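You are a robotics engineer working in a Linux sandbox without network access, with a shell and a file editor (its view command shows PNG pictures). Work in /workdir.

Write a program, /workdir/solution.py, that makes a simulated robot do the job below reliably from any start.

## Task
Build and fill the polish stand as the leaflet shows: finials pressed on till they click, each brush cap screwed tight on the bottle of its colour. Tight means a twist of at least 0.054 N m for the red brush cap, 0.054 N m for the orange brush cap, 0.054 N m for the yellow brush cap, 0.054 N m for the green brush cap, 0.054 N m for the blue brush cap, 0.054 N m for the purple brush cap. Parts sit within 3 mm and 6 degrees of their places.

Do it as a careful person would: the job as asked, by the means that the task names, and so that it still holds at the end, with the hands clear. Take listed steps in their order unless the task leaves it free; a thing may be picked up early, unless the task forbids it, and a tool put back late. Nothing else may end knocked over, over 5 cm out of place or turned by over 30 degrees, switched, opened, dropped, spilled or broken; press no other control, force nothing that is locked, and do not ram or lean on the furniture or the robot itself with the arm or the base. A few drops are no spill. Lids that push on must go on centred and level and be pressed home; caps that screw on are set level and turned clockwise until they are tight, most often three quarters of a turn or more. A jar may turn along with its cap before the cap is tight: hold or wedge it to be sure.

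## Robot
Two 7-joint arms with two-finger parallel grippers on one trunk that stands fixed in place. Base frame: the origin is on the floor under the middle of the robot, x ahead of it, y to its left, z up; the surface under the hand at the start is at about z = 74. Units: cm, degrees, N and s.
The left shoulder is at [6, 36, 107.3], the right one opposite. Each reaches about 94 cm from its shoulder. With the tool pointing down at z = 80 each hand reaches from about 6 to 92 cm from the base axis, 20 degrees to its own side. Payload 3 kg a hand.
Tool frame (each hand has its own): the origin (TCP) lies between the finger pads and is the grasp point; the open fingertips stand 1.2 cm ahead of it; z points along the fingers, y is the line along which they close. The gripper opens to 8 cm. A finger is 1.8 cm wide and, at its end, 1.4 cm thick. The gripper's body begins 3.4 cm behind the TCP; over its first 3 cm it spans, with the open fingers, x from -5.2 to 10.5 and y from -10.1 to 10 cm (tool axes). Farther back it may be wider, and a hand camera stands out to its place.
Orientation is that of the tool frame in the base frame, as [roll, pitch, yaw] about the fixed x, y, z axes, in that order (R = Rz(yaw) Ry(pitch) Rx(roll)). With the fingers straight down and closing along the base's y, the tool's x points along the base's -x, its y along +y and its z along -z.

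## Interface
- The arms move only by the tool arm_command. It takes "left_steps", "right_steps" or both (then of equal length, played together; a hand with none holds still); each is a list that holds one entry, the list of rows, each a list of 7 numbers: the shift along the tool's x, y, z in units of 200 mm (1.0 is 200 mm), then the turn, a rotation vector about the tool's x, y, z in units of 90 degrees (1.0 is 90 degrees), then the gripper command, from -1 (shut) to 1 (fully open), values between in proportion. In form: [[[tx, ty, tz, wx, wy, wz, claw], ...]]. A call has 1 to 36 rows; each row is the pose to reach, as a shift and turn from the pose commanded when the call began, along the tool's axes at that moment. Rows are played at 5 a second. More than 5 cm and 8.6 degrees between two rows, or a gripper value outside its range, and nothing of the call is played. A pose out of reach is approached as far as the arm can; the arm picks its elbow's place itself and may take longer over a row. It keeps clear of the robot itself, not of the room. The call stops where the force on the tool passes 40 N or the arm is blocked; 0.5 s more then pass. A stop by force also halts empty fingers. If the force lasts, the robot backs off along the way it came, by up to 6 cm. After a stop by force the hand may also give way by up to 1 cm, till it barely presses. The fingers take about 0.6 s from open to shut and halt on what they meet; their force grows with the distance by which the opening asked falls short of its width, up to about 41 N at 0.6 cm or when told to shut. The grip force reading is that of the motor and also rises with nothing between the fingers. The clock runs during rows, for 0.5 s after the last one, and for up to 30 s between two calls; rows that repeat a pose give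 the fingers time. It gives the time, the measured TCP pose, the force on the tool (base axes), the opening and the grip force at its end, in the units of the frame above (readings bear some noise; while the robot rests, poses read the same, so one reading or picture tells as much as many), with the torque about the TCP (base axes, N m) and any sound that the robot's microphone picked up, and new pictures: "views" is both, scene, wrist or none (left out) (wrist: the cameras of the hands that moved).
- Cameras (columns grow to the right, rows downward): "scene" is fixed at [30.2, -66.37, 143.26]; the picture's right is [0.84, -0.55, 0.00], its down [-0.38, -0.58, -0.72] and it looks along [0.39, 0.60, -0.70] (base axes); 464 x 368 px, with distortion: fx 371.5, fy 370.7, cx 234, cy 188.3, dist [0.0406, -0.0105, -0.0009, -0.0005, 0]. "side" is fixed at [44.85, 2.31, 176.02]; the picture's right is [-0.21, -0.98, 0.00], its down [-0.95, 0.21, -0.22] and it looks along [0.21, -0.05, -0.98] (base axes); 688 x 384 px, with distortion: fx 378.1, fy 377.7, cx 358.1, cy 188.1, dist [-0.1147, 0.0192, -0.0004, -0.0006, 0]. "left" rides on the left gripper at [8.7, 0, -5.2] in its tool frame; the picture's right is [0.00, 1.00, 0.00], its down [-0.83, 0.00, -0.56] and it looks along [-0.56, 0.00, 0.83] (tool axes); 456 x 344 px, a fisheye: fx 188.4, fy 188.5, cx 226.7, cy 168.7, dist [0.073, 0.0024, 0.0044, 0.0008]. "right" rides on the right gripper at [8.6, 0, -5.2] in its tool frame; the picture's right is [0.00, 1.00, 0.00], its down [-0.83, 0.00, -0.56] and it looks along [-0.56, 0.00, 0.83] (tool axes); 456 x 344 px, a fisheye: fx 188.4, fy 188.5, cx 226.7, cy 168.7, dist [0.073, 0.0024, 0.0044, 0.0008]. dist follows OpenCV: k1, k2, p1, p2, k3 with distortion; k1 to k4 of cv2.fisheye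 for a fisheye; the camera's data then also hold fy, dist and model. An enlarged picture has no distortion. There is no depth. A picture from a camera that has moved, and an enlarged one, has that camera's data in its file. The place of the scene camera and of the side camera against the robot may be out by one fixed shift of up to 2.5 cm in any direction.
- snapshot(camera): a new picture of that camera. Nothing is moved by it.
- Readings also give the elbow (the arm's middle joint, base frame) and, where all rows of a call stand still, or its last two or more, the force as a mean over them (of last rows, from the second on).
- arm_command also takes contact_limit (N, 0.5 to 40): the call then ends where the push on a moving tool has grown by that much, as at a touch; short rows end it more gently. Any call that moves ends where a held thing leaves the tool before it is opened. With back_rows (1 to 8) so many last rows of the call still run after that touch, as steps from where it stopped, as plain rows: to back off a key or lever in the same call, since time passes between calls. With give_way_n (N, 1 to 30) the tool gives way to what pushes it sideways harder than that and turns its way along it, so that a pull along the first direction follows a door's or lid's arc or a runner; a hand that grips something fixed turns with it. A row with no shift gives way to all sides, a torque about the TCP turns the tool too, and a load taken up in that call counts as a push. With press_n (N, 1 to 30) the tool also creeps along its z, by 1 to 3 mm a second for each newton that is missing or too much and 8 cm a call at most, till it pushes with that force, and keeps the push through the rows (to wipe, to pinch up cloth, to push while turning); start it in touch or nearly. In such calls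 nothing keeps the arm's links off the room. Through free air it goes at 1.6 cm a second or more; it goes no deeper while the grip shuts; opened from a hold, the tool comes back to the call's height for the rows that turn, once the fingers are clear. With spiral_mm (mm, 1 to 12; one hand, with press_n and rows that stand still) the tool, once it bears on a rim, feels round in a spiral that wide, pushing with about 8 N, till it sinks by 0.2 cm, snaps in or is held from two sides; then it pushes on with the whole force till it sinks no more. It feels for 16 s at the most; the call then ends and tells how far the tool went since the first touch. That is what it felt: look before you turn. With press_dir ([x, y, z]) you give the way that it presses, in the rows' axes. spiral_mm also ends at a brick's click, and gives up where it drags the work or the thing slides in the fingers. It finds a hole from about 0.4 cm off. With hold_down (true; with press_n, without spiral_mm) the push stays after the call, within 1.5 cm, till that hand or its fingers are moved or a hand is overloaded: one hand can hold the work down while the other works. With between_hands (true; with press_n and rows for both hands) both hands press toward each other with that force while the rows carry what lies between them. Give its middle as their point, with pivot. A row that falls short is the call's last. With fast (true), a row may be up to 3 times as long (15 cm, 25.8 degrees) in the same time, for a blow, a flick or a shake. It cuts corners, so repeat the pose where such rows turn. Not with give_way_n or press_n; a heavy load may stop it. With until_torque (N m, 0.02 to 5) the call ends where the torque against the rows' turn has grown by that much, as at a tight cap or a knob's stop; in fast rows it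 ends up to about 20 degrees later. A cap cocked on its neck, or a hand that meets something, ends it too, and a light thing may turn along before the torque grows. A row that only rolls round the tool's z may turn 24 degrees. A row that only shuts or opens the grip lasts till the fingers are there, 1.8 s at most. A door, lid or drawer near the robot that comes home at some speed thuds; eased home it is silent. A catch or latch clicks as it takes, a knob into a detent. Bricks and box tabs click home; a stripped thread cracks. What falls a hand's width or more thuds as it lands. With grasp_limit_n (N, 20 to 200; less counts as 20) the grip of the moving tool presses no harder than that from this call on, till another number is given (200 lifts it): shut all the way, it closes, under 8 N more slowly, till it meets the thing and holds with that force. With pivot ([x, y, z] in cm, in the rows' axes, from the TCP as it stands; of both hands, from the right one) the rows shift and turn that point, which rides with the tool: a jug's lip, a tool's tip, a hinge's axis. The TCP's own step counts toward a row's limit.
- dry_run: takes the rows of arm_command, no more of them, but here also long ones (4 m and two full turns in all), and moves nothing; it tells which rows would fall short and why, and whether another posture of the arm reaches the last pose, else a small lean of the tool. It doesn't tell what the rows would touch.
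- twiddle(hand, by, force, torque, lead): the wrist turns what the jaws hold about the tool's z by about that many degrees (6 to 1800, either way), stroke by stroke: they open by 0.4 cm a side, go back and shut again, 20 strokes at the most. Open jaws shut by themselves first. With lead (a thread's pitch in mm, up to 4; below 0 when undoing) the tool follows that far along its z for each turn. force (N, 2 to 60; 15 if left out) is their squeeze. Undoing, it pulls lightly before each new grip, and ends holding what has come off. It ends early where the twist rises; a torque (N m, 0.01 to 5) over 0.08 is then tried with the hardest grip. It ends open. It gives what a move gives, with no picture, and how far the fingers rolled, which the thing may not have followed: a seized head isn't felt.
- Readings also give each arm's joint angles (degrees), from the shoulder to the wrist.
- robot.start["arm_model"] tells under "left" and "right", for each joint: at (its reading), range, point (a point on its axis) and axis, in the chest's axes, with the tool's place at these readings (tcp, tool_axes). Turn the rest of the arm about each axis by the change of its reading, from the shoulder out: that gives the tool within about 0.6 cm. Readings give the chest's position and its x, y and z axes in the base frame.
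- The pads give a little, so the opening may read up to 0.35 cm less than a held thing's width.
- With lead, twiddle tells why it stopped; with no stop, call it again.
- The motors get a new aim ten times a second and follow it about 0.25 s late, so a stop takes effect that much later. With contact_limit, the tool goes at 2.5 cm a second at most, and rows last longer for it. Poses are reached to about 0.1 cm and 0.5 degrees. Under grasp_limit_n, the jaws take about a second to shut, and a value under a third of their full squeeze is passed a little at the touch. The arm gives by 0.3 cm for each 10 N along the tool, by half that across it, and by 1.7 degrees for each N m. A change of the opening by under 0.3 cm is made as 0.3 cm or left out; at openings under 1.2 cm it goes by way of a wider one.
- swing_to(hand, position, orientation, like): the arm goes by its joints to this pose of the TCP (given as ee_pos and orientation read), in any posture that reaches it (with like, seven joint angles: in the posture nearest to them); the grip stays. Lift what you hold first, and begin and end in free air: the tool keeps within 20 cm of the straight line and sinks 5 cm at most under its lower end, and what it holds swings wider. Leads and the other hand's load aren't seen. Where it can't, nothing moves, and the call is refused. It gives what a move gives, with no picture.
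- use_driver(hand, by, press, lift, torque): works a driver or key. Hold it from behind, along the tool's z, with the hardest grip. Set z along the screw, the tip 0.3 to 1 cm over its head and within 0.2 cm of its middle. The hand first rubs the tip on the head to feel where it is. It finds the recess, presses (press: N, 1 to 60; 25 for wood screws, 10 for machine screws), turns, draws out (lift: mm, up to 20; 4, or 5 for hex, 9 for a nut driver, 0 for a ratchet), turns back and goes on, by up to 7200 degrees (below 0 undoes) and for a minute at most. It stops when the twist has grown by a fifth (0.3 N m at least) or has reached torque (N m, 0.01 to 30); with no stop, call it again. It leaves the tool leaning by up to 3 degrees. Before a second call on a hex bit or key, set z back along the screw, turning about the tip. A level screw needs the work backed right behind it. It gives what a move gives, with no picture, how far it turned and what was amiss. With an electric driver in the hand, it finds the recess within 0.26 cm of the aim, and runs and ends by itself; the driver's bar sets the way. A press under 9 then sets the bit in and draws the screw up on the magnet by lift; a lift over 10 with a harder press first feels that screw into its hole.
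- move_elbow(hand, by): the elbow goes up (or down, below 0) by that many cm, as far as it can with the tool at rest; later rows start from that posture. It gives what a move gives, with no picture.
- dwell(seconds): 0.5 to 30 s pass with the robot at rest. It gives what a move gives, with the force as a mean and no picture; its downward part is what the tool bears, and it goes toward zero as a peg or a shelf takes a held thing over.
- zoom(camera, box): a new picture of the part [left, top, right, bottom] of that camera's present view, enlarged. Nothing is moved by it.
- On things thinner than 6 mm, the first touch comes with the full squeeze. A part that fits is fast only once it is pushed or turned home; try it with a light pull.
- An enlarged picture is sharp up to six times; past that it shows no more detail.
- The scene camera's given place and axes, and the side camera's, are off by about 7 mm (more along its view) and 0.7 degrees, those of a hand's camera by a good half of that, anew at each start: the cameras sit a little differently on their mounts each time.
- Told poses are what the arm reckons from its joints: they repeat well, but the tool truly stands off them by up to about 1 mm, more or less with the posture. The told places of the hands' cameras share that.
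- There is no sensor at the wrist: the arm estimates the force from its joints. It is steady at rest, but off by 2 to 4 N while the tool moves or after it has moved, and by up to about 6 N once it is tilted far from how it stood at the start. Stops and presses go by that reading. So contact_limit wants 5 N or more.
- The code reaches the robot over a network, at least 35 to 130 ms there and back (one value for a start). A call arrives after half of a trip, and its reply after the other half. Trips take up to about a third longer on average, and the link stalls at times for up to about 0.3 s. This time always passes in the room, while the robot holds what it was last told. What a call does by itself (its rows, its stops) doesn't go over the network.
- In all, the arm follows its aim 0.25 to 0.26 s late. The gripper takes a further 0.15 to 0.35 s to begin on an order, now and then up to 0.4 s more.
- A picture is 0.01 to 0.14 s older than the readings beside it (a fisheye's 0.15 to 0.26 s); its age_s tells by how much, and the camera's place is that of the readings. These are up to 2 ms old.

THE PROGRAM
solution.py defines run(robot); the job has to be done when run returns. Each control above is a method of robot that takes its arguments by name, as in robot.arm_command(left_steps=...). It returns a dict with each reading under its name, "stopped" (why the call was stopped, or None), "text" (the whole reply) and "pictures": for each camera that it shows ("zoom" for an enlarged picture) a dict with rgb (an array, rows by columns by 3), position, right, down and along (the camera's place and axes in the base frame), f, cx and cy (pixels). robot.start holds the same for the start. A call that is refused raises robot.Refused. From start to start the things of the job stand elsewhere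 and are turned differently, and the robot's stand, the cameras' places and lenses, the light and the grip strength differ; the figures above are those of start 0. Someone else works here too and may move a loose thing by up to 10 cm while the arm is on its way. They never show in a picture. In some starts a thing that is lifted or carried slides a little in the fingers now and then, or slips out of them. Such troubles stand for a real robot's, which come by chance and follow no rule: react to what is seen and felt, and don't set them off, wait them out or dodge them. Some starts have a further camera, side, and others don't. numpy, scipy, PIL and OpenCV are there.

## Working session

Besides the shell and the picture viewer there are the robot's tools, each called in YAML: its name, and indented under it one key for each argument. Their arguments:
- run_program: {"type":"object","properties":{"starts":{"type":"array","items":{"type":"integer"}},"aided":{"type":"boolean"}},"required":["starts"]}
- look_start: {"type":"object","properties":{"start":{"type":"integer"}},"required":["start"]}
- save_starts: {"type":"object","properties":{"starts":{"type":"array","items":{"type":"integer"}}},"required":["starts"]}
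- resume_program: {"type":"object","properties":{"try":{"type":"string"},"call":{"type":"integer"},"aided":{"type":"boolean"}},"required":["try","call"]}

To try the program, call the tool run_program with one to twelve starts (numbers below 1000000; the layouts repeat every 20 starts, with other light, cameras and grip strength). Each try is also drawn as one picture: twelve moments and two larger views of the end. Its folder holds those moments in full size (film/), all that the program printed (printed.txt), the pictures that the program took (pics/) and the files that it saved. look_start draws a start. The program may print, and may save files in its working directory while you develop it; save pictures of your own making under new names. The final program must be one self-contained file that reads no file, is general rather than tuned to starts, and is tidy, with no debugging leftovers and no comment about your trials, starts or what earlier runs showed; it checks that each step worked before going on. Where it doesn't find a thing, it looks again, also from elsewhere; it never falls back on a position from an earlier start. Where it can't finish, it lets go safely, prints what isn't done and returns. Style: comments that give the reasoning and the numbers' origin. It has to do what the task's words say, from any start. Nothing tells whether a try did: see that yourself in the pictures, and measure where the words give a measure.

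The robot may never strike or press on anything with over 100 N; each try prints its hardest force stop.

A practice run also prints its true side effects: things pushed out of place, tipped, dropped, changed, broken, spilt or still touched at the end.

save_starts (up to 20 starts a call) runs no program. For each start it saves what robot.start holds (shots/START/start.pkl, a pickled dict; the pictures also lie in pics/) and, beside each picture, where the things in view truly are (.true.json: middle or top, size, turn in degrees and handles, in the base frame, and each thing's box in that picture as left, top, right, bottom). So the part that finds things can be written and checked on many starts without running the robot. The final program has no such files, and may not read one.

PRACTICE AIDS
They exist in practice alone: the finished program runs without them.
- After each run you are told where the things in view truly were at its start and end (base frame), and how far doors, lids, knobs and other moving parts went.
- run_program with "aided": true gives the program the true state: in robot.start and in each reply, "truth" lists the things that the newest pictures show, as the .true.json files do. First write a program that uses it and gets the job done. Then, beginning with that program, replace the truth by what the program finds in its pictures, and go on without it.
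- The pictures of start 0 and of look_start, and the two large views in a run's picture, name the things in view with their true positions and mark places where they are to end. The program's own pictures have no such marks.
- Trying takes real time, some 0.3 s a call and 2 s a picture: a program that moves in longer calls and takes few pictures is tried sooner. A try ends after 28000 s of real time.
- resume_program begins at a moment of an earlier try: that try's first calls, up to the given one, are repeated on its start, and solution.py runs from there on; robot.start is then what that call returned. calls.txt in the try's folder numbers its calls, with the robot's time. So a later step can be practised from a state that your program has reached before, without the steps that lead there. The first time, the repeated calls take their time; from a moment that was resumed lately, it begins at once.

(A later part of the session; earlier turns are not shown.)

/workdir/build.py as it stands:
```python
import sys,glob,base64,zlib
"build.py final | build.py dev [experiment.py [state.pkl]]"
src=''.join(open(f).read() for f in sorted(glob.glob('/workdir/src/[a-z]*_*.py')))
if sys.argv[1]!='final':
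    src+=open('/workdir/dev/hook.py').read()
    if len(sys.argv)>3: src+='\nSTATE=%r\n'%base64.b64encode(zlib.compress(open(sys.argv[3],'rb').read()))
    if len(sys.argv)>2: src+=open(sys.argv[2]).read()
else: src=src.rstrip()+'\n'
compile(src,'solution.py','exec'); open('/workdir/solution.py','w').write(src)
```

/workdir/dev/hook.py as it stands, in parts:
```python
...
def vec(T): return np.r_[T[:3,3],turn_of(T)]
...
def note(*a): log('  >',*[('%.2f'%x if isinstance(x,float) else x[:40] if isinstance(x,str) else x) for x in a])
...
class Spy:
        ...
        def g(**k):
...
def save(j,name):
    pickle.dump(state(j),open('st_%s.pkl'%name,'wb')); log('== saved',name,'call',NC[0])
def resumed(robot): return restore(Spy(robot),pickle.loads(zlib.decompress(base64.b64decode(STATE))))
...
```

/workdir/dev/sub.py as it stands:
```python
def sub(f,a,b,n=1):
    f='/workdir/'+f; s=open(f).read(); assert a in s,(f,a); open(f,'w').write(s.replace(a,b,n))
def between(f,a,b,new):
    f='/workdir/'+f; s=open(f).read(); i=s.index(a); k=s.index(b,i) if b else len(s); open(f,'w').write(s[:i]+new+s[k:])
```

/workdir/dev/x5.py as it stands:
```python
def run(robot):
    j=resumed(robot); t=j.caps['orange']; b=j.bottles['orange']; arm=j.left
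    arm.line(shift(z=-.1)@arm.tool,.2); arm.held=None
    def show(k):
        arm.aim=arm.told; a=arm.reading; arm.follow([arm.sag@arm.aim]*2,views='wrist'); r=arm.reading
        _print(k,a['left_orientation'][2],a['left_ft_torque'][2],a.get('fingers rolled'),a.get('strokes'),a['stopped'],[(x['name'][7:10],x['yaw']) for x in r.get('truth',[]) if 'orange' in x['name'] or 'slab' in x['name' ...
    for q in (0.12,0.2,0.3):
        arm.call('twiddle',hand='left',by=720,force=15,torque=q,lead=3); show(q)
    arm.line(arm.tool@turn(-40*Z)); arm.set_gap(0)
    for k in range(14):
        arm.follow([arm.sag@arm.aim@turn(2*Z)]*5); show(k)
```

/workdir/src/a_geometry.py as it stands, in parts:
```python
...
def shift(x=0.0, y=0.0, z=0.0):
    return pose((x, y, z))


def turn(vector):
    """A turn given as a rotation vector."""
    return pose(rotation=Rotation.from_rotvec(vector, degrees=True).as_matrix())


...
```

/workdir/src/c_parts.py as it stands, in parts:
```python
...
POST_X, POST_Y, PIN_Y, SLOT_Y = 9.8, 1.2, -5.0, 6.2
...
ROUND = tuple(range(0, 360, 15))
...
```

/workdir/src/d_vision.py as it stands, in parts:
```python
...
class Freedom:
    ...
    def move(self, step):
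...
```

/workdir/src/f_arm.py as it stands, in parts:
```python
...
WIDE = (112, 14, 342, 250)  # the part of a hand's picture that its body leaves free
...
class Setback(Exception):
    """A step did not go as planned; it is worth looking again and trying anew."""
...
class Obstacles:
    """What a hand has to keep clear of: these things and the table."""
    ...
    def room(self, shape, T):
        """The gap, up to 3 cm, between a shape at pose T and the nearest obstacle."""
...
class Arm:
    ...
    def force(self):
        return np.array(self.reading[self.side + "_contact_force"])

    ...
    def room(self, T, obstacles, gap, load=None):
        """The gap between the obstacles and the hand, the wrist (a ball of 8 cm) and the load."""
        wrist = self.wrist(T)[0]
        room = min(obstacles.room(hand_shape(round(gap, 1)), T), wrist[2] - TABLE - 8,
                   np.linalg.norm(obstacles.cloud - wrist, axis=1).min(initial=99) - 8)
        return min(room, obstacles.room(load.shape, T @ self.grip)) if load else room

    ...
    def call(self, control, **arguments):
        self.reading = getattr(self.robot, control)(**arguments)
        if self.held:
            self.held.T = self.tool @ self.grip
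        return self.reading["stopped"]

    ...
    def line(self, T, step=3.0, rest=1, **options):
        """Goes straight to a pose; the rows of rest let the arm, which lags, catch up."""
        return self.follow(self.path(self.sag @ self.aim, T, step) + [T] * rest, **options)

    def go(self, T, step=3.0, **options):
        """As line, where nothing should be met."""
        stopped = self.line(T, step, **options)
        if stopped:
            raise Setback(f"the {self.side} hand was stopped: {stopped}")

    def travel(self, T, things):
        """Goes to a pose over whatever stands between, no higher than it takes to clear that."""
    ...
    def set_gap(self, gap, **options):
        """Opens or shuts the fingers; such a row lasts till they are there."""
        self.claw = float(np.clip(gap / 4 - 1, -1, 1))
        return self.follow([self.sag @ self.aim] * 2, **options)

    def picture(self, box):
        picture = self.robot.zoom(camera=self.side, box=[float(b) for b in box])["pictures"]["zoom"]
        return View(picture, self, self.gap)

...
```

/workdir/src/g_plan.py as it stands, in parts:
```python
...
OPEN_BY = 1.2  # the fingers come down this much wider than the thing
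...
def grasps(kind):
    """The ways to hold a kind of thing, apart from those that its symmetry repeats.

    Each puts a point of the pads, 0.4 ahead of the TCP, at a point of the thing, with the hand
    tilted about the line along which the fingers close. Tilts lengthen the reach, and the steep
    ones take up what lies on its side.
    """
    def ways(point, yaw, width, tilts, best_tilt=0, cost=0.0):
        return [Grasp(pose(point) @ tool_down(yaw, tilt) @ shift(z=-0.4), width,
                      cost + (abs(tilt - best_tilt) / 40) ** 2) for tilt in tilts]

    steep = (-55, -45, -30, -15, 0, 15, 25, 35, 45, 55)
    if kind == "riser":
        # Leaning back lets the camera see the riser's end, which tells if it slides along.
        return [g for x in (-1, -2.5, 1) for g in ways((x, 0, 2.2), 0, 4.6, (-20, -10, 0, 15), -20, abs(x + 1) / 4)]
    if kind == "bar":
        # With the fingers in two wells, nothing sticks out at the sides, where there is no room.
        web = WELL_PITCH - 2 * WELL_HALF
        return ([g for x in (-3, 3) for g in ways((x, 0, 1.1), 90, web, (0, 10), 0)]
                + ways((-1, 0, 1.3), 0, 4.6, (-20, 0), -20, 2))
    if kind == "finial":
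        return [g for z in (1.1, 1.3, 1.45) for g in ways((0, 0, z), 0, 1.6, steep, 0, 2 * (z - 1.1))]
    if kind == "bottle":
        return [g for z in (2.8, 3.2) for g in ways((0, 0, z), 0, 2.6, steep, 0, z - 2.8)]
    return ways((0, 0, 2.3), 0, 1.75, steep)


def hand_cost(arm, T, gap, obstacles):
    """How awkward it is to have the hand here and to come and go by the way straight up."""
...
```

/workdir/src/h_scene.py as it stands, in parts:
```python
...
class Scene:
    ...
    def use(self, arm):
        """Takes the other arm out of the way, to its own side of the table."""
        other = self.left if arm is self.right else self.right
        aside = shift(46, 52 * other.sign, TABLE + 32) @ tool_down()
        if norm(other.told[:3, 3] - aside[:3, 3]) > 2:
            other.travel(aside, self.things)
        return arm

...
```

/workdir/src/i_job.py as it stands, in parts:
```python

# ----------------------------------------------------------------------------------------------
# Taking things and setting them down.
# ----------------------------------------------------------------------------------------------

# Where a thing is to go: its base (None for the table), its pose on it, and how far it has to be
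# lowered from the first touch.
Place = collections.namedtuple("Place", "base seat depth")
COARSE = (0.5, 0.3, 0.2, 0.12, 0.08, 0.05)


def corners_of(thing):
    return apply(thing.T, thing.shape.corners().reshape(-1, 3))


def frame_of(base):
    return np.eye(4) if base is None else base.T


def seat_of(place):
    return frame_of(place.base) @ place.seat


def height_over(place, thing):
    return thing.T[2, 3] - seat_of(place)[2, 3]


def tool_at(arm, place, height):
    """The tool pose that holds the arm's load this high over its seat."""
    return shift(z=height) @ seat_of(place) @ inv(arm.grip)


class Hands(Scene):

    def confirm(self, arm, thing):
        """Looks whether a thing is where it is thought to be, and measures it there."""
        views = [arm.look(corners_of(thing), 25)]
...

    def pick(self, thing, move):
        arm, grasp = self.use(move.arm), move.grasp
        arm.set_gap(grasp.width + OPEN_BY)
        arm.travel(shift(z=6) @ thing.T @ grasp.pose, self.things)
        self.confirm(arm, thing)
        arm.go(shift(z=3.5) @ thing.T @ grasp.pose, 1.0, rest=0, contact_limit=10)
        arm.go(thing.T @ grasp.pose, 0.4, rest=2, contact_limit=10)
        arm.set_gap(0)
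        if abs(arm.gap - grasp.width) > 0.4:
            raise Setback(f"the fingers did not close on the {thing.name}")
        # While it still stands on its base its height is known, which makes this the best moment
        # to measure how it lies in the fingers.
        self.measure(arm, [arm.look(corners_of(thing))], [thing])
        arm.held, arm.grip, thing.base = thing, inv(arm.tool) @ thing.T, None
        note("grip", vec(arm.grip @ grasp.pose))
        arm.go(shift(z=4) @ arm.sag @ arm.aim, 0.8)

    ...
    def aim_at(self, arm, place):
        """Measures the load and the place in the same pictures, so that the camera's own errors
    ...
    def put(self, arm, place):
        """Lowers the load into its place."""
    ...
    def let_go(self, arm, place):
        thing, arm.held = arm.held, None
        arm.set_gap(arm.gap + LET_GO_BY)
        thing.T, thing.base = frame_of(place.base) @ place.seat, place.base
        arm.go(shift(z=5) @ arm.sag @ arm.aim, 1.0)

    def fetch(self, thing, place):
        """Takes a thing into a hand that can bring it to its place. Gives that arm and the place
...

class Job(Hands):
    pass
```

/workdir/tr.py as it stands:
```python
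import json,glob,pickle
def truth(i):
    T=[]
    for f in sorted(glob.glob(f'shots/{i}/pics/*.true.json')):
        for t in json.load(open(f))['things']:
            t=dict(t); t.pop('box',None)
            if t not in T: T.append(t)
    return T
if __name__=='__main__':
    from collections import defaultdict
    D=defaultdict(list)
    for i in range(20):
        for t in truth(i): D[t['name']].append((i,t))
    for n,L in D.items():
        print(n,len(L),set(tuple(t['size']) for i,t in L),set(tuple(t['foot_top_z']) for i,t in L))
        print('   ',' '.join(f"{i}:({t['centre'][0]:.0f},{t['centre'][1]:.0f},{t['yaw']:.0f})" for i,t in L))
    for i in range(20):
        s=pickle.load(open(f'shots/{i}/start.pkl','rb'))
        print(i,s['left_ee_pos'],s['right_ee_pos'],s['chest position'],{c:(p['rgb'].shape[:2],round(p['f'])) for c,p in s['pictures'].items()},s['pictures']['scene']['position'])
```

View /workdir/v/b.png

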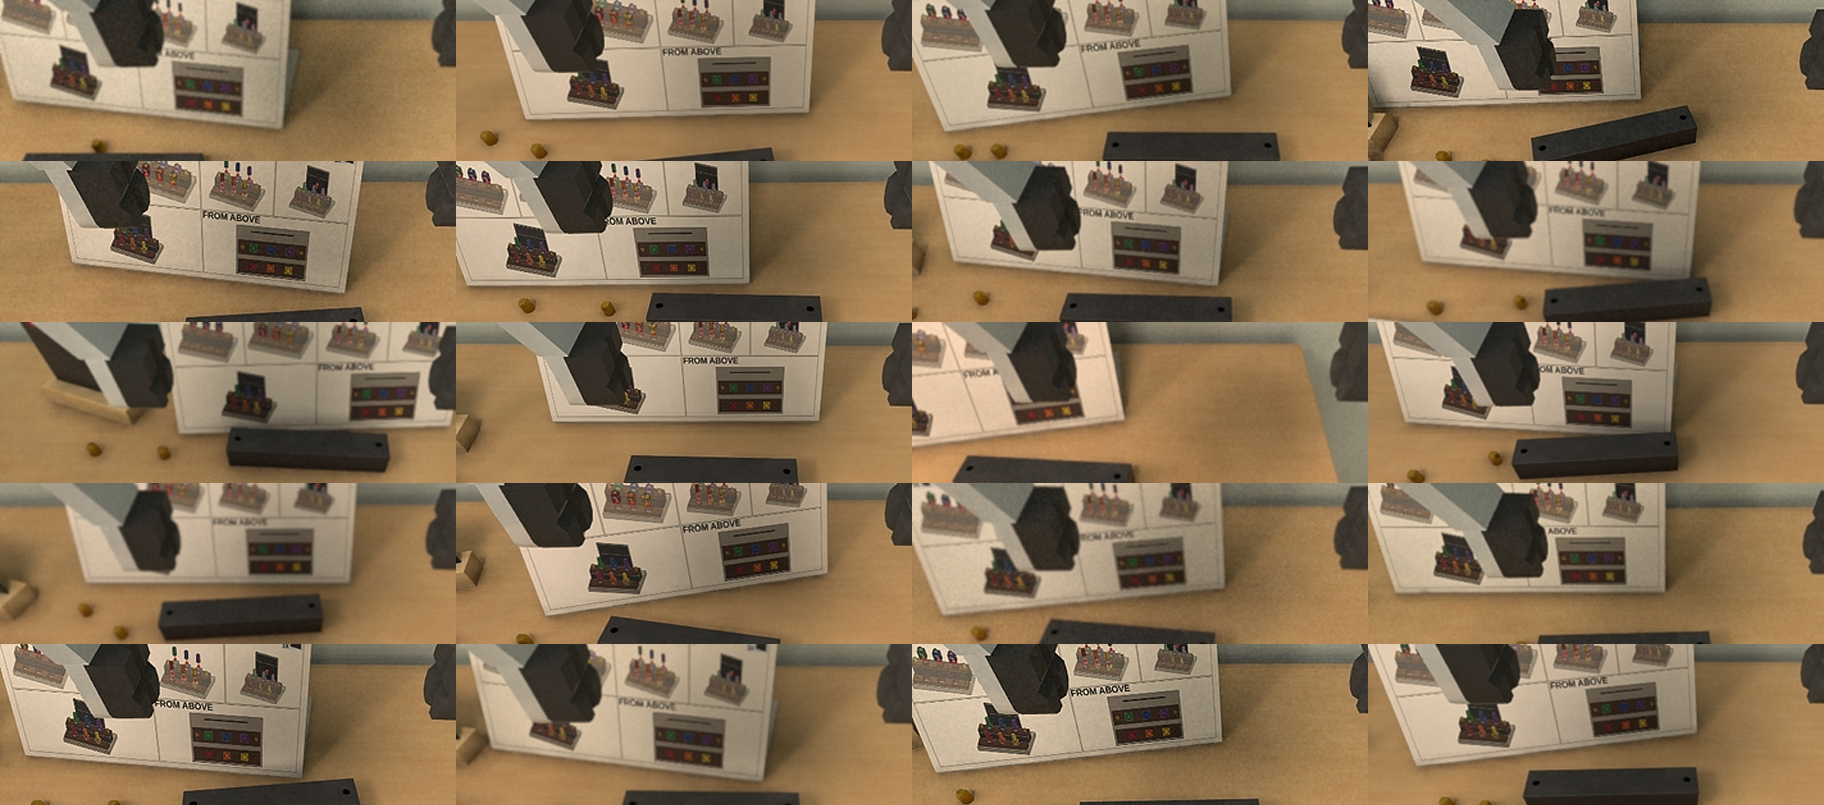

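```bash
cd /workdir && for r in 018 019 020 021; do echo == $r; cut -c1-520 runs/${r}_start41/log.txt | grep -i -E "twiddle" | head -4; done; head -20 runs/021_start41/printed.txt | cut -c1-300; cat reach.py | head -60
```

```text
== 018
== 019
2 449 l twiddle  {'hand': 'left', 'by': 180, 'force': 15, 'torque': 0.07, 'lead': 2.5} [57.99, -16.74, 82.83] [-179.9, 0.0, 85.8] F [0.4, 1.4, -0.1] g 2.8 0.1 fingers rolled: 180.0 | strokes: 3
4 466 l twiddle  {'hand': 'left', 'by': 180, 'force': 15, 'torque': 0.07, 'lead': 2.5} [57.93, -16.74, 82.73] [179.6, -0.2, 85.8] F [0.7, 1.6, -1.9] g 2.8 0.0 fingers rolled: 180.0 | strokes: 3
6 491 l twiddle  {'hand': 'left', 'by': 180, 'force': 15, 'torque': 0.07, 'lead': 2.5} [57.89, -16.78, 82.62] [179.6, -0.2, 84.7] F [1.4, 0.1, -0.7] g 2.8 0.1 fingers rolled: 167.0 | strokes: 4 | stopped: the twist at the wrist rose to the torque asked for
8 503 l twiddle  {'hand': 'left', 'by': 180, 'force': 15, 'torque': 0.07, 'lead': 2.5} [57.88, -16.79, 82.64] [179.6, -0.3, 74.6] F [1.7, 0.4, -1.8] g 2.8 0.1 fingers rolled: 2.0 | strokes: 2 | stopped: the twist at the wrist rose to the torque asked for
== 020
2 461 l twiddle  {'hand': 'left', 'by': 490, 'force': 15, 'torque': 0.07, 'lead': 3} [58.06, -16.66, 82.61] [179.7, -0.6, -44.5] F [1.3, 1.1, -0.6] g 2.68 0.1 fingers rolled: 490.0 | strokes: 4
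== 021
2 478 l twiddle  {'hand': 'left', 'by': 720, 'force': 15, 'torque': 0.12, 'lead': 3} [57.94, -16.73, 82.65] [179.8, -0.6, 64.9] F [0.2, 1.4, -0.5] g 2.8 0.1 fingers rolled: 532.0 | strokes: 6 | stopped: the twist at the wrist rose to the torque asked for
4 492 l twiddle  {'hand': 'left', 'by': 720, 'force': 15, 'torque': 0.2, 'lead': 3} [57.95, -16.76, 82.67] [179.9, -0.8, 44.5] F [0.7, -0.4, 0.8] g 2.8 0.0 fingers rolled: 9.0 | strokes: 2 | stopped: the twist at the wrist rose to the torque asked for
6 526 l twiddle  {'hand': 'left', 'by': 720, 'force': 15, 'torque': 0.3, 'lead': 3} [57.92, -16.75, 82.78] [-180.0, -0.6, 97.9] F [0.1, 0.9, -1.8] g 2.72 0.1 fingers rolled: 125.0 | strokes: 5 | stopped: the twist at the wrist rose to the torque asked for
0.12 64.9 -0.01 532.0 6 the twist at the wrist rose to the torque asked for [('sla', -93.0), ('pol', 175.0), ('bru', 40.0)] 
0.2 44.5 -0.04 9.0 2 the twist at the wrist rose to the torque asked for [('sla', -93.0), ('pol', 175.0), ('bru', 40.0)] 
0.3 97.9 0.14 125.0 5 the twist at the wrist rose to the torque asked for [('sla', -93.0), ('pol', 175.0), ('bru', 41.0)] 
0 136.0 0.03 None None None [('sla', -93.0), ('pol', 178.0), ('bru', 79.0)] 
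1 133.9 0.01 None None None [('sla', -93.0), ('pol', 175.0), ('bru', 77.0)] 
2 132.0 -0.05 None None None [('sla', -93.0), ('pol', 174.0), ('bru', 75.0)] 
3 130.0 -0.06 None None None [('sla', -93.0), ('pol', 174.0), ('bru', 73.0)] 
4 128.1 0.05 None None None [('sla', -93.0), ('pol', 174.0), ('bru', 71.0)] 
5 126.2 0.04 None None None [('sla', -93.0), ('pol', 174.0), ('bru', 69.0)] 
6 123.8 0.03 None None None [('sla', -93.0), ('pol', 174.0), ('bru', 67.0)] 
7 122.0 0.06 None None None [('sla', -93.0), ('pol', 174.0), ('bru', 65.0)] 
8 120.1 0.07 None None None [('sla', -93.0), ('pol', 174.0), ('bru', 63.0)] 
9 118.0 0.01 None None None [('sla', -93.0), ('pol', 174.0), ('bru', 61.0)] 
10 116.2 0.07 None None None [('sla', -93.0), ('pol', 174.0), ('bru', 59.0)] 
11 114.0 0.07 None None None [('sla', -93.0), ('pol', 174.0), ('bru', 57.0)] 
12 112.1 0.05 None None None [('sla', -93.0), ('pol', 174.0), ('bru', 55.0)] 
13 109.9 0.18 None None None [('sla', -93.0), ('pol', 174.0), ('bru', 53.0)] 
import numpy as np
from tr import truth
S={'left':np.array([6,36,107.3]),'right':np.array([6,-36,107.3])}
def wd(h,p,d):
    v=p-20.7*d-S[h]; a=d@v.T if d.ndim==1 else (v*d).sum(-1); 
    b=np.sqrt((v*v).sum(-1)-a*a); return np.hypot(a,b-8.8)
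for i in range(20):
    t=[t for t in truth(i) if t['name']=='colour sign'][0]
    y=np.radians(t['yaw']); ex=np.array([np.cos(y),np.sin(y),0]); n=np.array([-np.sin(y),np.cos(y),0]); ez=np.array([0,0,1.])
    c=np.array(t['centre']); out=[]
    for h in S:
        res=[]
        for mis in range(0,60,1):
            best=(1e9,)
            for sx in (-1,1):
                p=c+ex*sx*6+ez*7.6
                for a in range(-90,91,5):
                    d=(-ez*np.cos(np.radians(a))+ex*np.sin(np.radians(a)))*np.cos(np.radians(mis))+n*np.sin(np.radians(mis))
                    best=min(best,(wd(h,p,d),sx,a))
            if mis==0: b0=best
            if best[0]<71.5: break
        out.append(f"{h}: aligned {b0[0]:.1f} mis {mis} side {best[1]} a {best[2]} ({best[0]:.1f})")
    print(i,t['centre'][:2],t['yaw'],' | '.join(out))
```

```bash
cd /workdir && python3 - <<'E'
exec(open('/workdir/dev/sub.py').read())
sub('src/g_plan.py','''    if kind == "finial":
        return [g for z''','''    if kind == "sign":
        # By an upper corner; the flatter the hand lies along the sign, the farther it reaches.
        return [g for x, yaw in ((5.9, 0), (-5.9, 180)) for g in ways((x, 0, 15.4), yaw, 0.4, (-15, -30, -45, -60, -75), -30)]
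    if kind == "finial":
        return [g for z''')
between('src/i_job.py','class Job(Hands):',None,'')
open('/workdir/src/j_steps.py','w').write('''# ----------------------------------------------------------------------------------------------
# The job.
# ----------------------------------------------------------------------------------------------

CAP_RESTS, CAP_TIGHT = 4.08, 3.63  # the height of a cap's rim over its bottle's foot
TWIST = 0.14  # N m; 0.054 is asked for, and the wrist's reading wavers by up to 0.06
LEAD = 3  # mm a turn: a cap sinks by 0.45 cm in the turn and a half that it takes


class Job(Hands):

    def tighten(self, cap):
        """Screws down a cap that rests on its bottle's thread. The square well holds the bottle."""
        bottle, grasp = cap.base, min(grasps("cap"), key=lambda g: g.cost)
        obstacles = Obstacles([thing for thing in self.things if thing is not cap])
        gap = grasp.width + OPEN_BY
        cost, arm, yaw = min(((hand_cost(arm, cap.T @ turn(yaw * Z) @ grasp.pose, gap, obstacles), arm, yaw)
                              for arm in self.arms for yaw in ROUND), key=lambda option: option[0])
        note("tighten", arm.side, cost, min(arm.room(cap.T @ turn(yaw * Z) @ grasp.pose, obstacles, gap) for yaw in ROUND))
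        if cost == math.inf:
            raise Setback(f"no hand can stand upright over the {cap.name}")
        self.approach(self.use(arm), cap, grasp._replace(pose=turn(yaw * Z) @ grasp.pose))
        # The second go proves the first: a cap that is tight does not turn any more.
        for _ in range(3):
            stopped = arm.call("twiddle", hand=arm.side, by=720, force=15, torque=TWIST, lead=LEAD)
            tight = "twist" in (stopped or "") and arm.reading["fingers rolled"] < 25
            if tight:
                break
        arm.aim, arm.claw = arm.told, arm.gap / 4 - 1
        cap.T = cap.T @ shift(z=bottle.T[2, 3] + CAP_TIGHT - cap.T[2, 3])
        arm.go(shift(z=5) @ arm.tool, 1.0, rest=3)
        if not tight:
            raise Setback(f"the {cap.name} is not tight")
        self.confirm(arm, cap)
''')
sub('src/i_job.py','''    def pick(self, thing, move):
        arm, grasp = self.use(move.arm), move.grasp
        arm.set_gap(grasp.width + OPEN_BY)
''','''    def approach(self, arm, thing, grasp):
        """Brings the open fingers round a thing, after a last look at it from just above."""
        arm.set_gap(grasp.width + OPEN_BY)
''')
sub('src/i_job.py','''rest=2, contact_limit=10)
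        arm.set_gap(0)
''','''rest=2, contact_limit=10)

    def pick(self, thing, move):
        arm, grasp = self.use(move.arm), move.grasp
        self.approach(arm, thing, grasp)
        arm.set_gap(0)
''')
open('/workdir/dev/x6.py','w').write('''def run(robot):
    j=resumed(robot)
    for c in ('orange','red','yellow','green','purple','blue'):
        t=j.caps[c]; arm,place=j.fetch(t,Place(j.bottles[c],shift(z=CAP_RESTS),3.4)); j.put(arm,place); j.let_go(arm,place); j.tighten(t); save(j,'cap_'+c)
''')
E
python3 build.py dev dev/x6.py runs/016_start41/st_bot.pkl
```

```text
(no output)
```

resume_program:
  try: "016_start41"
  call: 246

```text
start 41: the program ran to its end; ended at 1021 s after 174 calls; force stops 0; side effects: none; picture: runs/022_start41/film.png
truly, at the start (base frame, cm): marble slab middle [62.9, -17.1, 78.0], turned -93.0 degrees; riser block middle [74.5, -42.4, 75.7], turned -83.0 degrees; well bar middle [47.7, -39.9, 74.7], turned -85.0 degrees; well bar middle [59.2, -44.2, 74.7], turned -77.0 degrees; colour sign middle [83.3, 3.1, 82.6], turned -108.0 degrees; red polish bottle middle [63.9, 10.6, 76.3], turned -105.0 degrees; orange polish bottle middle [51.1, -2.0, 76.3], turned -100.0 degrees; yellow polish bottle middle [54.6, 15.8, 76.3], turned -116.0 degrees; green polish bottle middle [47.6, 17.1, 76.3], turned -62.0 degrees; blue polish bottle middle [57.2, -1.1, 76.3], turned -111.0 degrees; purple polish bottle middle [62.8, 1.4, 76.3], turned -112.0 degrees; brass finial middle [79.8, -21.5, 74.9], turned -69.0 degrees; brass finial middle [82.2, -13.7, 74.9], turned -92.0 degrees; red brush cap middle [73.3, 15.3, 77.8], turned -90.0 degrees; orange brush cap middle [73.4, 2.7, 77.8], turned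 -90.0 degrees; yellow brush cap middle [73.2, 23.7, 77.8], turned -90.0 degrees
truly, at the end (base frame, cm): marble slab middle [62.9, -17.1, 78.0], turned -93.0 degrees; riser block middle [64.1, -17.2, 77.9], turned -93.0 degrees; well bar middle [58.0, -16.9, 76.9], turned -93.0 degrees; well bar middle [64.1, -17.2, 80.3], turned -94.0 degrees; colour sign middle [83.3, 3.1, 82.6], turned -108.0 degrees; red polish bottle middle [58.3, -10.8, 78.5], turned -93.0 degrees; orange polish bottle middle [57.9, -16.8, 78.5], turned 177.0 degrees; yellow polish bottle middle [57.6, -22.8, 78.5], turned 177.0 degrees; green polish bottle middle [64.5, -11.2, 81.9], turned -93.0 degrees; blue polish bottle middle [64.1, -17.1, 81.9], turned -92.0 degrees; purple polish bottle middle [63.8, -23.2, 81.9], turned -93.0 degrees; brass finial middle [64.7, -7.4, 82.0], turned -42.0 degrees; brass finial middle [63.6, -27.0, 82.0], turned -35.0 degrees; red brush cap middle [58.3, -10.8, 80.2], turned 73.0 degrees; orange brush cap middle [57.9, -16.8, 80.2], turned 42.0 degrees; yellow brush cap middle [57.6, -22.8, 80.2], turned 72.0 degrees
```

```bash
cd /workdir; grep -E "^  >|twiddle|saved|measure" runs/022_start41/log.txt | cut -c1-230 | head -120
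```

```text
  > plan orange cap left [  0.     0.     2.7   68.88 166.3    0.  ] 0.54
  > confirm orange cap 1.00 [-0.01  0.02  0.    0.    0.   -0.  ]
   measure [1] sag [0.02 0.01 0.03] orange cap 0.96/44 [-0.02  0.02 -0.05]
   measure [2] sag [ 0.02 -0.02  0.03] orange cap 0.88/15 [ 0.05 -0.03  0.15]
  > grip [-0.08 -0.03 -0.02 -0.18  0.07 -0.16]
  > in hand 0.96 [ 0.06  0.01 -0.04  0.35 -0.29  0.  ]
   measure [4, 3] sag [ 0.06 -0.04  0.04] slab 0.96/85 [-0.03 -0.02  0.1 ] riser 1.00/37 [-0.02  0.03  0.17] well bar 0.91/144 [-0.04  0.01  0.04] well bar 0.74/91 [-0.05  0.1   0.26] orange bottle 0.97/202 [-0.02  0.11 -0.12]
   measure [4, 3] sag [ 0.04 -0.05  0.03] slab 0.97/86 [-0.   -0.01 -0.01] riser 0.93/36 [-0.01  0.02  0.01] well bar 0.80/141 [-0.03  0.01 -0.01] well bar 0.65/92 [0.   0.02 0.1 ] orange bottle 0.92/202 [ 0.   -0.01  0.1 ] orange
  > hover [-0.    0.05  3.85  0.17 -0.02  0.24]
  > entry [-0.02  0.06  2.76  0.1   0.05  0.24] None
  > deep [-0.    0.05 -0.01  0.17 -0.02  0.24]
  > tighten left 0.28 0.85
  > confirm orange cap 0.98 [-0.01  0.05  0.    0.    0.   -0.  ]
   measure [5] sag [0.07 0.03 0.08] orange cap 0.95/44 [-0.04  0.05 -0.16]
25 478 l twiddle  {'hand': 'left', 'by': 720, 'force': 15, 'torque': 0.14, 'lead': 3} [57.9, -16.68, 82.7] [179.5, -0.7, 67.4] F [0.3, 1.5, -0.9] g 2.8 0.0 fingers rolled: 531.0 | strokes: 6 | stopped: the twist at the wrist rose 
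26 491 l twiddle  {'hand': 'left', 'by': 720, 'force': 15, 'torque': 0.14, 'lead': 3} [57.93, -16.7, 82.72] [179.5, -0.9, 56.6] F [0.8, 0.8, -0.7] g 2.8 0.1 fingers rolled: 2.0 | strokes: 2 | stopped: the twist at the wrist rose t
  > confirm orange cap 0.98 [ 0.04 -0.12  0.    0.    0.    0.  ]
   measure [6] sag [0.05 0.03 0.06] orange cap 0.97/44 [-0.01  0.04 -0.08]
== saved cap_orange call 28
  > plan red cap left [  0.     0.     2.7  109.58 142.8    0.  ] 0.45
  > confirm red cap 0.97 [-0.02  0.01  0.    0.   -0.   -0.  ]
   measure [7] sag [ 0.02 -0.02  0.  ] red cap 0.96/44 [-0.01  0.02  0.01]
   measure [8] sag [ 0.02 -0.02 -0.02] red cap 0.91/9 [ 0.05 -0.06 -0.06]
  > grip [-0.11 -0.05  0.01  0.02  0.02 -0.09]
  > in hand 0.90 [ 0.06  0.02 -0.04  0.31 -0.31  0.  ]
   measure [10, 9] sag [0.05 0.06 0.  ] slab 0.98/85 [ 0.08 -0.06  0.11] riser 0.98/37 [ 0.05 -0.07  0.11] well bar 0.97/113 [ 0.07 -0.07 -0.02] well bar 0.98/65 [ 0.05 -0.09  0.02] red bottle 0.99/202 [-0.12  0.17 -0.67]
   measure [10, 9] sag [0.07 0.08 0.01] slab 0.93/86 [-0.01 -0.    0.05] riser 0.83/26 [0.   0.01 0.05] well bar 0.86/114 [-0.01  0.01 -0.01] well bar 0.79/65 [-0.03 -0.06  0.06] red bottle 0.93/202 [0.01 0.   0.19] red cap 0.87/9
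  > hover [0.01 0.02 3.79 0.1  0.03 0.17]
  > entry [0.02 0.01 2.79 0.1  0.03 0.17] None
  > deep [-0.01  0.08 -0.01  0.1   0.03  0.17]
  > tighten left 0.28 0.78
  > confirm red cap 1.00 [-0.    0.05  0.    0.    0.   -0.  ]
   measure [11] sag [ 0.06 -0.05  0.01] red cap 0.97/44 [-0.01  0.04 -0.08]
52 575 l twiddle  {'hand': 'left', 'by': 720, 'force': 15, 'torque': 0.14, 'lead': 3} [58.18, -10.68, 82.69] [179.8, -0.8, 66.0] F [1.0, 0.4, 1.1] g 2.8 0.0 fingers rolled: 531.0 | strokes: 6 | stopped: the twist at the wrist rose
53 587 l twiddle  {'hand': 'left', 'by': 720, 'force': 15, 'torque': 0.14, 'lead': 3} [58.28, -10.58, 82.72] [179.6, -1.0, 55.1] F [0.4, 1.4, -0.7] g 2.8 0.0 fingers rolled: 2.0 | strokes: 2 | stopped: the twist at the wrist rose 
  > confirm red cap 0.98 [ 0.01 -0.11  0.    0.    0.   -0.  ]
   measure [12] sag [ 0.04 -0.01  0.02] red cap 0.96/44 [ 0.01  0.01 -0.03]
== saved cap_red call 55
  > plan yellow cap left [ -0.05   0.09   2.69  83.33 144.33 -10.97] 0.70
  > confirm yellow cap 0.99 [-0.08  0.08  0.    0.   -0.   -0.  ]
   measure [13] sag [ 0.04  0.02 -0.02] yellow cap 0.94/44 [-0.02  0.03  0.05]
   measure [14] sag [ 0.04  0.   -0.02] yellow cap 0.97/11 [ 0.04 -0.05 -0.11]
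  > grip [-0.05 -0.02 -0.08 -0.18  0.02  0.07]
  > in hand 0.98 [-0.02 -0.01  0.03 -0.   -0.06  0.  ]
   measure [16, 15] sag [0.05 0.07 0.03] slab 0.85/58 [ 0.02 -0.    0.22] riser 0.93/36 [0.03 0.   0.17] well bar 0.77/122 [ 0.1  -0.04  0.26] well bar 0.86/79 [0.06 0.   0.14] yellow bottle 0.92/220 [ 0.05 -0.1   0.44]
   measure [16, 15] sag [0.04 0.08 0.01] slab 0.80/60 [ 0.02 -0.01  0.01] riser 0.92/36 [ 0.03  0.01 -0.01] well bar 0.80/119 [ 0.04 -0.01  0.04] well bar 0.87/79 [ 0.04  0.02 -0.01] yellow bottle 0.86/219 [ 0.01 -0.03 -0.39] yell
  > hover [-0.04 -0.01  3.81 -0.25 -0.15  0.15]
  > entry [ 0.    0.03  2.8  -0.25 -0.15  0.15] None
  > deep [-0.01 -0.01 -0.02 -0.25 -0.15  0.15]
  > tighten right 0.28 0.83
  > confirm yellow cap 0.98 [ 0.07 -0.09  0.   -0.   -0.    0.  ]
   measure [17] sag [ 0.04  0.12 -0.04] yellow cap 0.93/44 [-0.01 -0.03  0.01]
81 680 r twiddle  {'hand': 'right', 'by': 720, 'force': 15, 'torque': 0.14, 'lead': 3} [57.58, -22.99, 82.69] [179.8, -0.4, -146.2] F [-1.2, -0.9, 1.0] g 2.8 0.1 fingers rolled: 551.0 | strokes: 6 | stopped: the twist at the wrist
82 692 r twiddle  {'hand': 'right', 'by': 720, 'force': 15, 'torque': 0.14, 'lead': 3} [57.54, -22.93, 82.71] [179.7, -0.3, -155.2] F [0.1, -0.7, 0.9] g 2.8 0.0 fingers rolled: 2.0 | strokes: 2 | stopped: the twist at the wrist ro
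  > confirm yellow cap 0.99 [-0.05  0.06  0.   -0.    0.    0.  ]
   measure [18] sag [ 0.04  0.03 -0.03] yellow cap 0.96/44 [-0.03 -0.03 -0.04]
== saved cap_yellow call 84
  > plan green cap left [  0.     0.     2.7   90.   155.88   0.  ] 0.46
  > confirm green cap 0.97 [-0.11  0.09  0.    0.   -0.   -0.  ]
   measure [19] sag [0.05 0.   0.01] green cap 0.95/44 [-0.01  0.02 -0.03]
   measure [20] sag [-0.02 -0.02  0.05] green cap 0.90/15 [ 0.02 -0.08  0.05]
  > grip [-0.07 -0.01  0.01 -0.28  0.06  0.17]
  > in hand 0.90 [ 0.07 -0.01 -0.06 -0.07 -0.21 -0.  ]
   measure [22, 21] sag [ 0.09 -0.03 -0.02] slab 0.98/122 [-0.07  0.09 -0.04] riser 0.95/16 [-0.08  0.06 -0.01] well bar 0.84/114 [-0.11  0.16  0.01] well bar 0.93/114 [-0.14  0.07 -0.06] green bottle 0.99/227 [ 0.08  0.17 -0.08]
   measure [22, 21] sag [ 0.08 -0.04  0.  ] slab 0.96/122 [-0.01  0.   -0.02] riser 0.82/11 [-0.01 -0.   -0.02] well bar 0.84/115 [-0.03  0.    0.01] well bar 0.92/122 [-0.01 -0.   -0.03] green bottle 0.93/229 [ 0.01 -0.   -0.59] 
  > hover [ 0.01 -0.04  3.76 -0.05 -0.03  0.03]
  > entry [-0.   -0.07  2.81 -0.05 -0.03  0.03] None
  > deep [-0.   -0.04 -0.08 -0.14 -0.08  0.03]
  > tighten right 0.28 0.88
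  > confirm green cap 1.00 [-0.01 -0.1   0.    0.   -0.   -0.  ]
   measure [23] sag [-0.    0.11 -0.03] green cap 0.93/44 [-0.   -0.    0.01]
111 788 r twiddle  {'hand': 'right', 'by': 720, 'force': 15, 'torque': 0.14, 'lead': 3} [64.56, -11.27, 86.03] [179.6, -0.6, -133.8] F [-1.9, -0.6, 1.2] g 2.8 0.0 fingers rolled: 551.0 | strokes: 6 | stopped: the twist at the wris
112 800 r twiddle  {'hand': 'right', 'by': 720, 'force': 15, 'torque': 0.14, 'lead': 3} [64.58, -11.22, 86.07] [179.5, -0.7, -144.4] F [-1.8, -0.6, 0.2] g 2.8 0.0 fingers rolled: 2.0 | strokes: 2 | stopped: the twist at the wrist 
  > confirm green cap 1.00 [ 0.06  0.04  0.   -0.   -0.   -0.  ]
   measure [24] sag [ 0.05  0.06 -0.09] green cap 0.90/44 [-0.01 -0.    0.02]
== saved cap_green call 114
  > plan purple cap left [ -0.12   0.12   2.66  59.84 144.47 -13.27] 1.02
  > confirm purple cap 0.98 [-0.14  0.14  0.    0.    0.   -0.  ]
   measure [25] sag [0.   0.07 0.  ] purple cap 0.95/44 [-0.02  0.02 -0.02]
   measure [26] sag [-0.01  0.07  0.  ] purple cap 1.00/11 [ 0.01 -0.12  0.02]
  > grip [-0.06 -0.03 -0.03 -0.15  0.1   0.22]
  > in hand 0.95 [-0.    0.    0.    0.1   0.31 -0.05]
   measure [28, 27] sag [ 0.02  0.08 -0.05] slab 0.98/46 [ 0.06 -0.05 -0.03] riser 0.93/17 [ 0.06 -0.05  0.01] well bar 0.82/57 [ 0.1  -0.11  0.06] well bar 0.85/77 [ 0.07 -0.08 -0.29] purple bottle 0.92/211 [-0.08  0.05 -0.31]
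   measure [28, 27] sag [ 0.04  0.1  -0.05] slab 1.00/46 [-0.07 -0.01  0.05] riser 0.93/17 [-0.07 -0.02  0.03] well bar 0.72/57 [-0.01 -0.02  0.14] well bar 0.83/75 [-0.11 -0.02 -0.05] purple bottle 0.88/211 [ 0.03  0.02 -0.25] pu
  > hover [-0.03 -0.    3.74 -0.02 -0.04  0.02]
  > entry [-0.   -0.    2.84 -0.02 -0.04  0.02] None
  > deep [ 0.02  0.03  0.02 -0.02 -0.04  0.02]
  > tighten right 0.28 0.88
  > confirm purple cap 0.98 [ 0.07 -0.13  0.   -0.   -0.   -0.  ]
   measure [29] sag [0.03 0.13 0.02] purple cap 0.91/44 [-0.01 -0.01 -0.03]
141 898 r twiddle  {'hand': 'right', 'by': 720, 'force': 15, 'torque': 0.14, 'lead': 3} [63.77, -23.3, 86.16] [179.7, 0.0, -145.6] F [-0.9, -2.0, 0.9] g 2.76 0.2 fingers rolled: 551.0 | strokes: 6 | stopped: the twist at the wrist
142 910 r twiddle  {'hand': 'right', 'by': 720, 'force': 15, 'torque': 0.14, 'lead': 3} [63.75, -23.25, 86.18] [179.7, 0.1, -158.3] F [-0.4, -1.4, -0.5] g 2.76 0.0 fingers rolled: 2.0 | strokes: 2 | stopped: the twist at the wrist
  > confirm purple cap 0.98 [ 0.01 -0.01  0.   -0.    0.   -0.  ]
   measure [30] sag [-0.02  0.08 -0.1 ] purple cap 0.94/44 [-0.   -0.   -0.01]
== saved cap_purple call 144
  > plan blue cap left [ -0.07   0.07   2.69  63.5  153.31  -8.36] 0.70
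  > confirm blue cap 0.96 [-0.09  0.26 -0.    0.    0.    0.  ]
   measure [31] sag [-0.    0.1  -0.01] blue cap 0.96/44 [-0.  0.  0.]
   measure [32] sag [ 0.   -0.03  0.01] blue cap 0.97/11 [ 0.01 -0.08 -0.03]
  > grip [-0.08 -0.01 -0.05  0.09 -0.01  0.18]
  > in hand 0.91 [-0.   -0.01 -0.01 -0.02  0.78  0.01]
   measure [34, 33] sag [0.06 0.01 0.05] slab 0.96/84 [ 0.    0.06 -0.07] riser 0.00/0 [ 0.    0.06 -0.07] well bar 0.80/93 [ 0.01  0.11 -0.22] well bar 0.98/128 [ 0.04  0.1  -0.2 ] blue bottle 0.99/223 [-0.07 -0.07 -0.09]
   measure [34, 33] sag [ 0.07 -0.02  0.08] slab 0.98/85 [-0.02  0.   -0.03] riser 0.00/0 [-0.02  0.   -0.03] well bar 0.76/89 [-0.1   0.02 -0.05] well bar 0.80/133 [-0.02 -0.   -0.03] blue bottle 0.94/223 [ 0.01 -0.01 -0.46] blue
  > hover [-0.04 -0.04  3.83 -0.05 -0.2  -0.08]
  > entry [-0.03  0.01  2.75 -0.05 -0.2  -0.08] None
  > deep [-0.03 -0.01 -0.01 -0.05 -0.2  -0.08]
  > tighten right 0.28 0.88
  > confirm blue cap 0.98 [ 0.04 -0.17 -0.    0.   -0.    0.  ]
   measure [35] sag [ 0.02  0.1  -0.04] blue cap 0.94/44 [-0.  0.  0.]
171 1006 r twiddle  {'hand': 'right', 'by': 720, 'force': 15, 'torque': 0.14, 'lead': 3} [64.11, -17.28, 86.06] [179.9, -0.2, -142.3] F [-1.5, -1.7, 0.5] g 2.8 0.1 fingers rolled: 541.0 | strokes: 6 | stopped: the twist at the wri
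172 1018 r twiddle  {'hand': 'right', 'by': 720, 'force': 15, 'torque': 0.14, 'lead': 3} [64.15, -17.19, 86.07] [179.9, -0.1, -156.5] F [0.8, -0.6, 2.6] g 2.8 0.0 fingers rolled: 2.0 | strokes: 2 | stopped: the twist at the wrist 
  > confirm blue cap 1.00 [ 0.02  0.15  0.   -0.    0.   -0.  ]
   measure [36] sag [ 0.01  0.11 -0.05] blue cap 0.97/44 [-0.01 -0.01 -0.  ]
== saved cap_blue call 174
```

View /workdir/runs/022_start41/film.png

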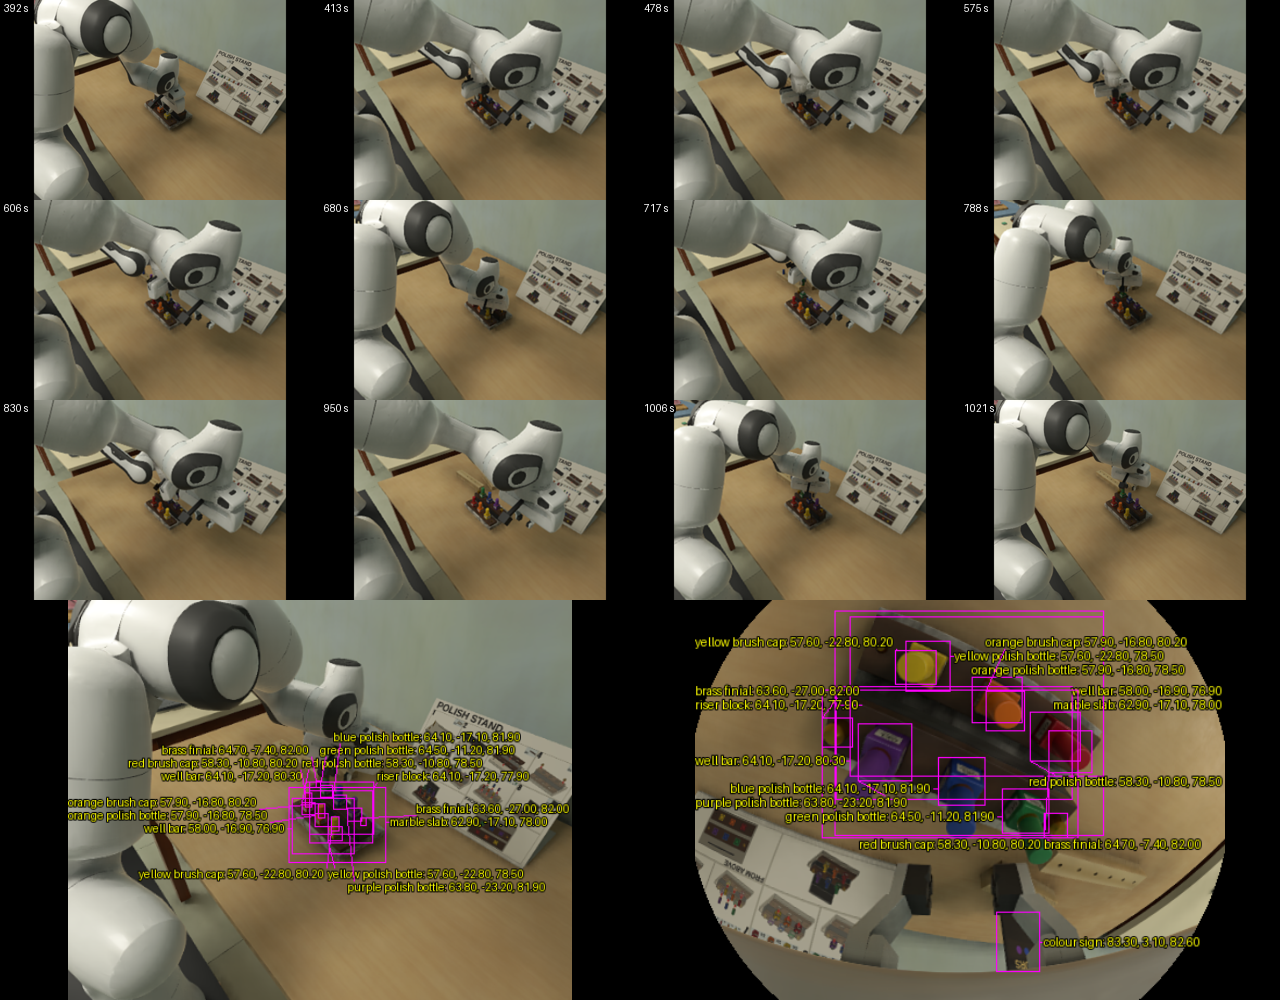

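```bash
cd /workdir && tail -3 runs/022_start41/calls.txt | cut -c1-200; wc -l runs/022_start41/calls.txt; cat > dev/x7.py <<'E'
def run(robot):
    j=resumed(robot); t=j.sign
    arm,place=j.fetch(t,Place(j.slab,shift(0,SLOT_Y,0.4),1.8)); save(j,'signup')
    arm.picture(WIDE)
    arm.travel(tool_at(arm,place,place.depth+1.0),j.things); j.aim_at(arm,place); save(j,'signover')
    arm.picture(WIDE)
    arm.go(tool_at(arm,place,place.depth+.4),.3,rest=2); note('hover',vec(inv(seat_of(place))@t.T))
    for h in np.arange(1.9,-.8,-.15):
        s=arm.line(tool_at(arm,place,h),.1,rest=2); note('h',float(h),vec(inv(seat_of(place))@t.T))
        if s or arm.force[2]>8: break
    arm.picture(WIDE)
E
python3 build.py dev dev/x7.py runs/022_start41/st_cap_blue.pkl
```

```text
418 1018.3 s twiddle
419 1020.5 s arm_command
420 1020.5 s zoom
420 runs/022_start41/calls.txt
```

resume_program:
  try: "022_start41"
  call: 419

```text
start 41: the program ran to its end; ended at 1063 s after 32 calls; force stops 0; side effects: ps sign is still touched; picture: runs/023_start41/film.png
truly, at the start (base frame, cm): marble slab middle [62.9, -17.1, 78.0], turned -93.0 degrees; riser block middle [74.5, -42.4, 75.7], turned -83.0 degrees; well bar middle [47.7, -39.9, 74.7], turned -85.0 degrees; well bar middle [59.2, -44.2, 74.7], turned -77.0 degrees; colour sign middle [83.3, 3.1, 82.6], turned -108.0 degrees; red polish bottle middle [63.9, 10.6, 76.3], turned -105.0 degrees; orange polish bottle middle [51.1, -2.0, 76.3], turned -100.0 degrees; yellow polish bottle middle [54.6, 15.8, 76.3], turned -116.0 degrees; green polish bottle middle [47.6, 17.1, 76.3], turned -62.0 degrees; blue polish bottle middle [57.2, -1.1, 76.3], turned -111.0 degrees; purple polish bottle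 middle [62.8, 1.4, 76.3], turned -112.0 degrees; brass finial middle [79.8, -21.5, 74.9], turned -69.0 degrees; brass finial middle [82.2, -13.7, 74.9], turned -92.0 degrees; red brush cap middle [73.3, 15.3, 77.8], turned -90.0 degrees; orange brush cap middle [73.4, 2.7, 77.8], turned -90.0 degrees; yellow brush cap middle [73.2, 23.7, 77.8], turned -90.0 degrees
truly, at the end (base frame, cm): marble slab middle [62.9, -17.1, 78.0], turned -93.0 degrees; riser block middle [64.1, -17.2, 77.9], turned -93.0 degrees; well bar middle [58.0, -16.9, 76.9], turned -93.0 degrees; well bar middle [64.1, -17.1, 80.3], turned -94.0 degrees; colour sign middle [69.2, -16.7, 83.7], turned -93.0 degrees; red polish bottle middle [58.3, -10.8, 78.5], turned -93.0 degrees; orange polish bottle middle [57.9, -16.8, 78.5], turned 177.0 degrees; yellow polish bottle middle [57.6, -22.8, 78.5], turned 177.0 degrees; green polish bottle middle [64.5, -11.2, 81.9], turned -93.0 degrees; blue polish bottle middle [64.2, -17.1, 81.9], turned -92.0 degrees; purple polish bottle middle [63.8, -23.2, 81.9], turned -93.0 degrees; brass finial middle [64.7, -7.4, 82.0], turned -42.0 degrees; brass finial middle [63.6, -27.0, 82.0], turned -35.0 degrees; red brush cap middle [58.3, -10.8, 80.2], turned 73.0 degrees; orange brush cap middle [57.9, -16.8, 80.2], turned 42.0 degrees; yellow brush cap middle [57.6, -22.8, 80.2], turned 72.0 degrees
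```

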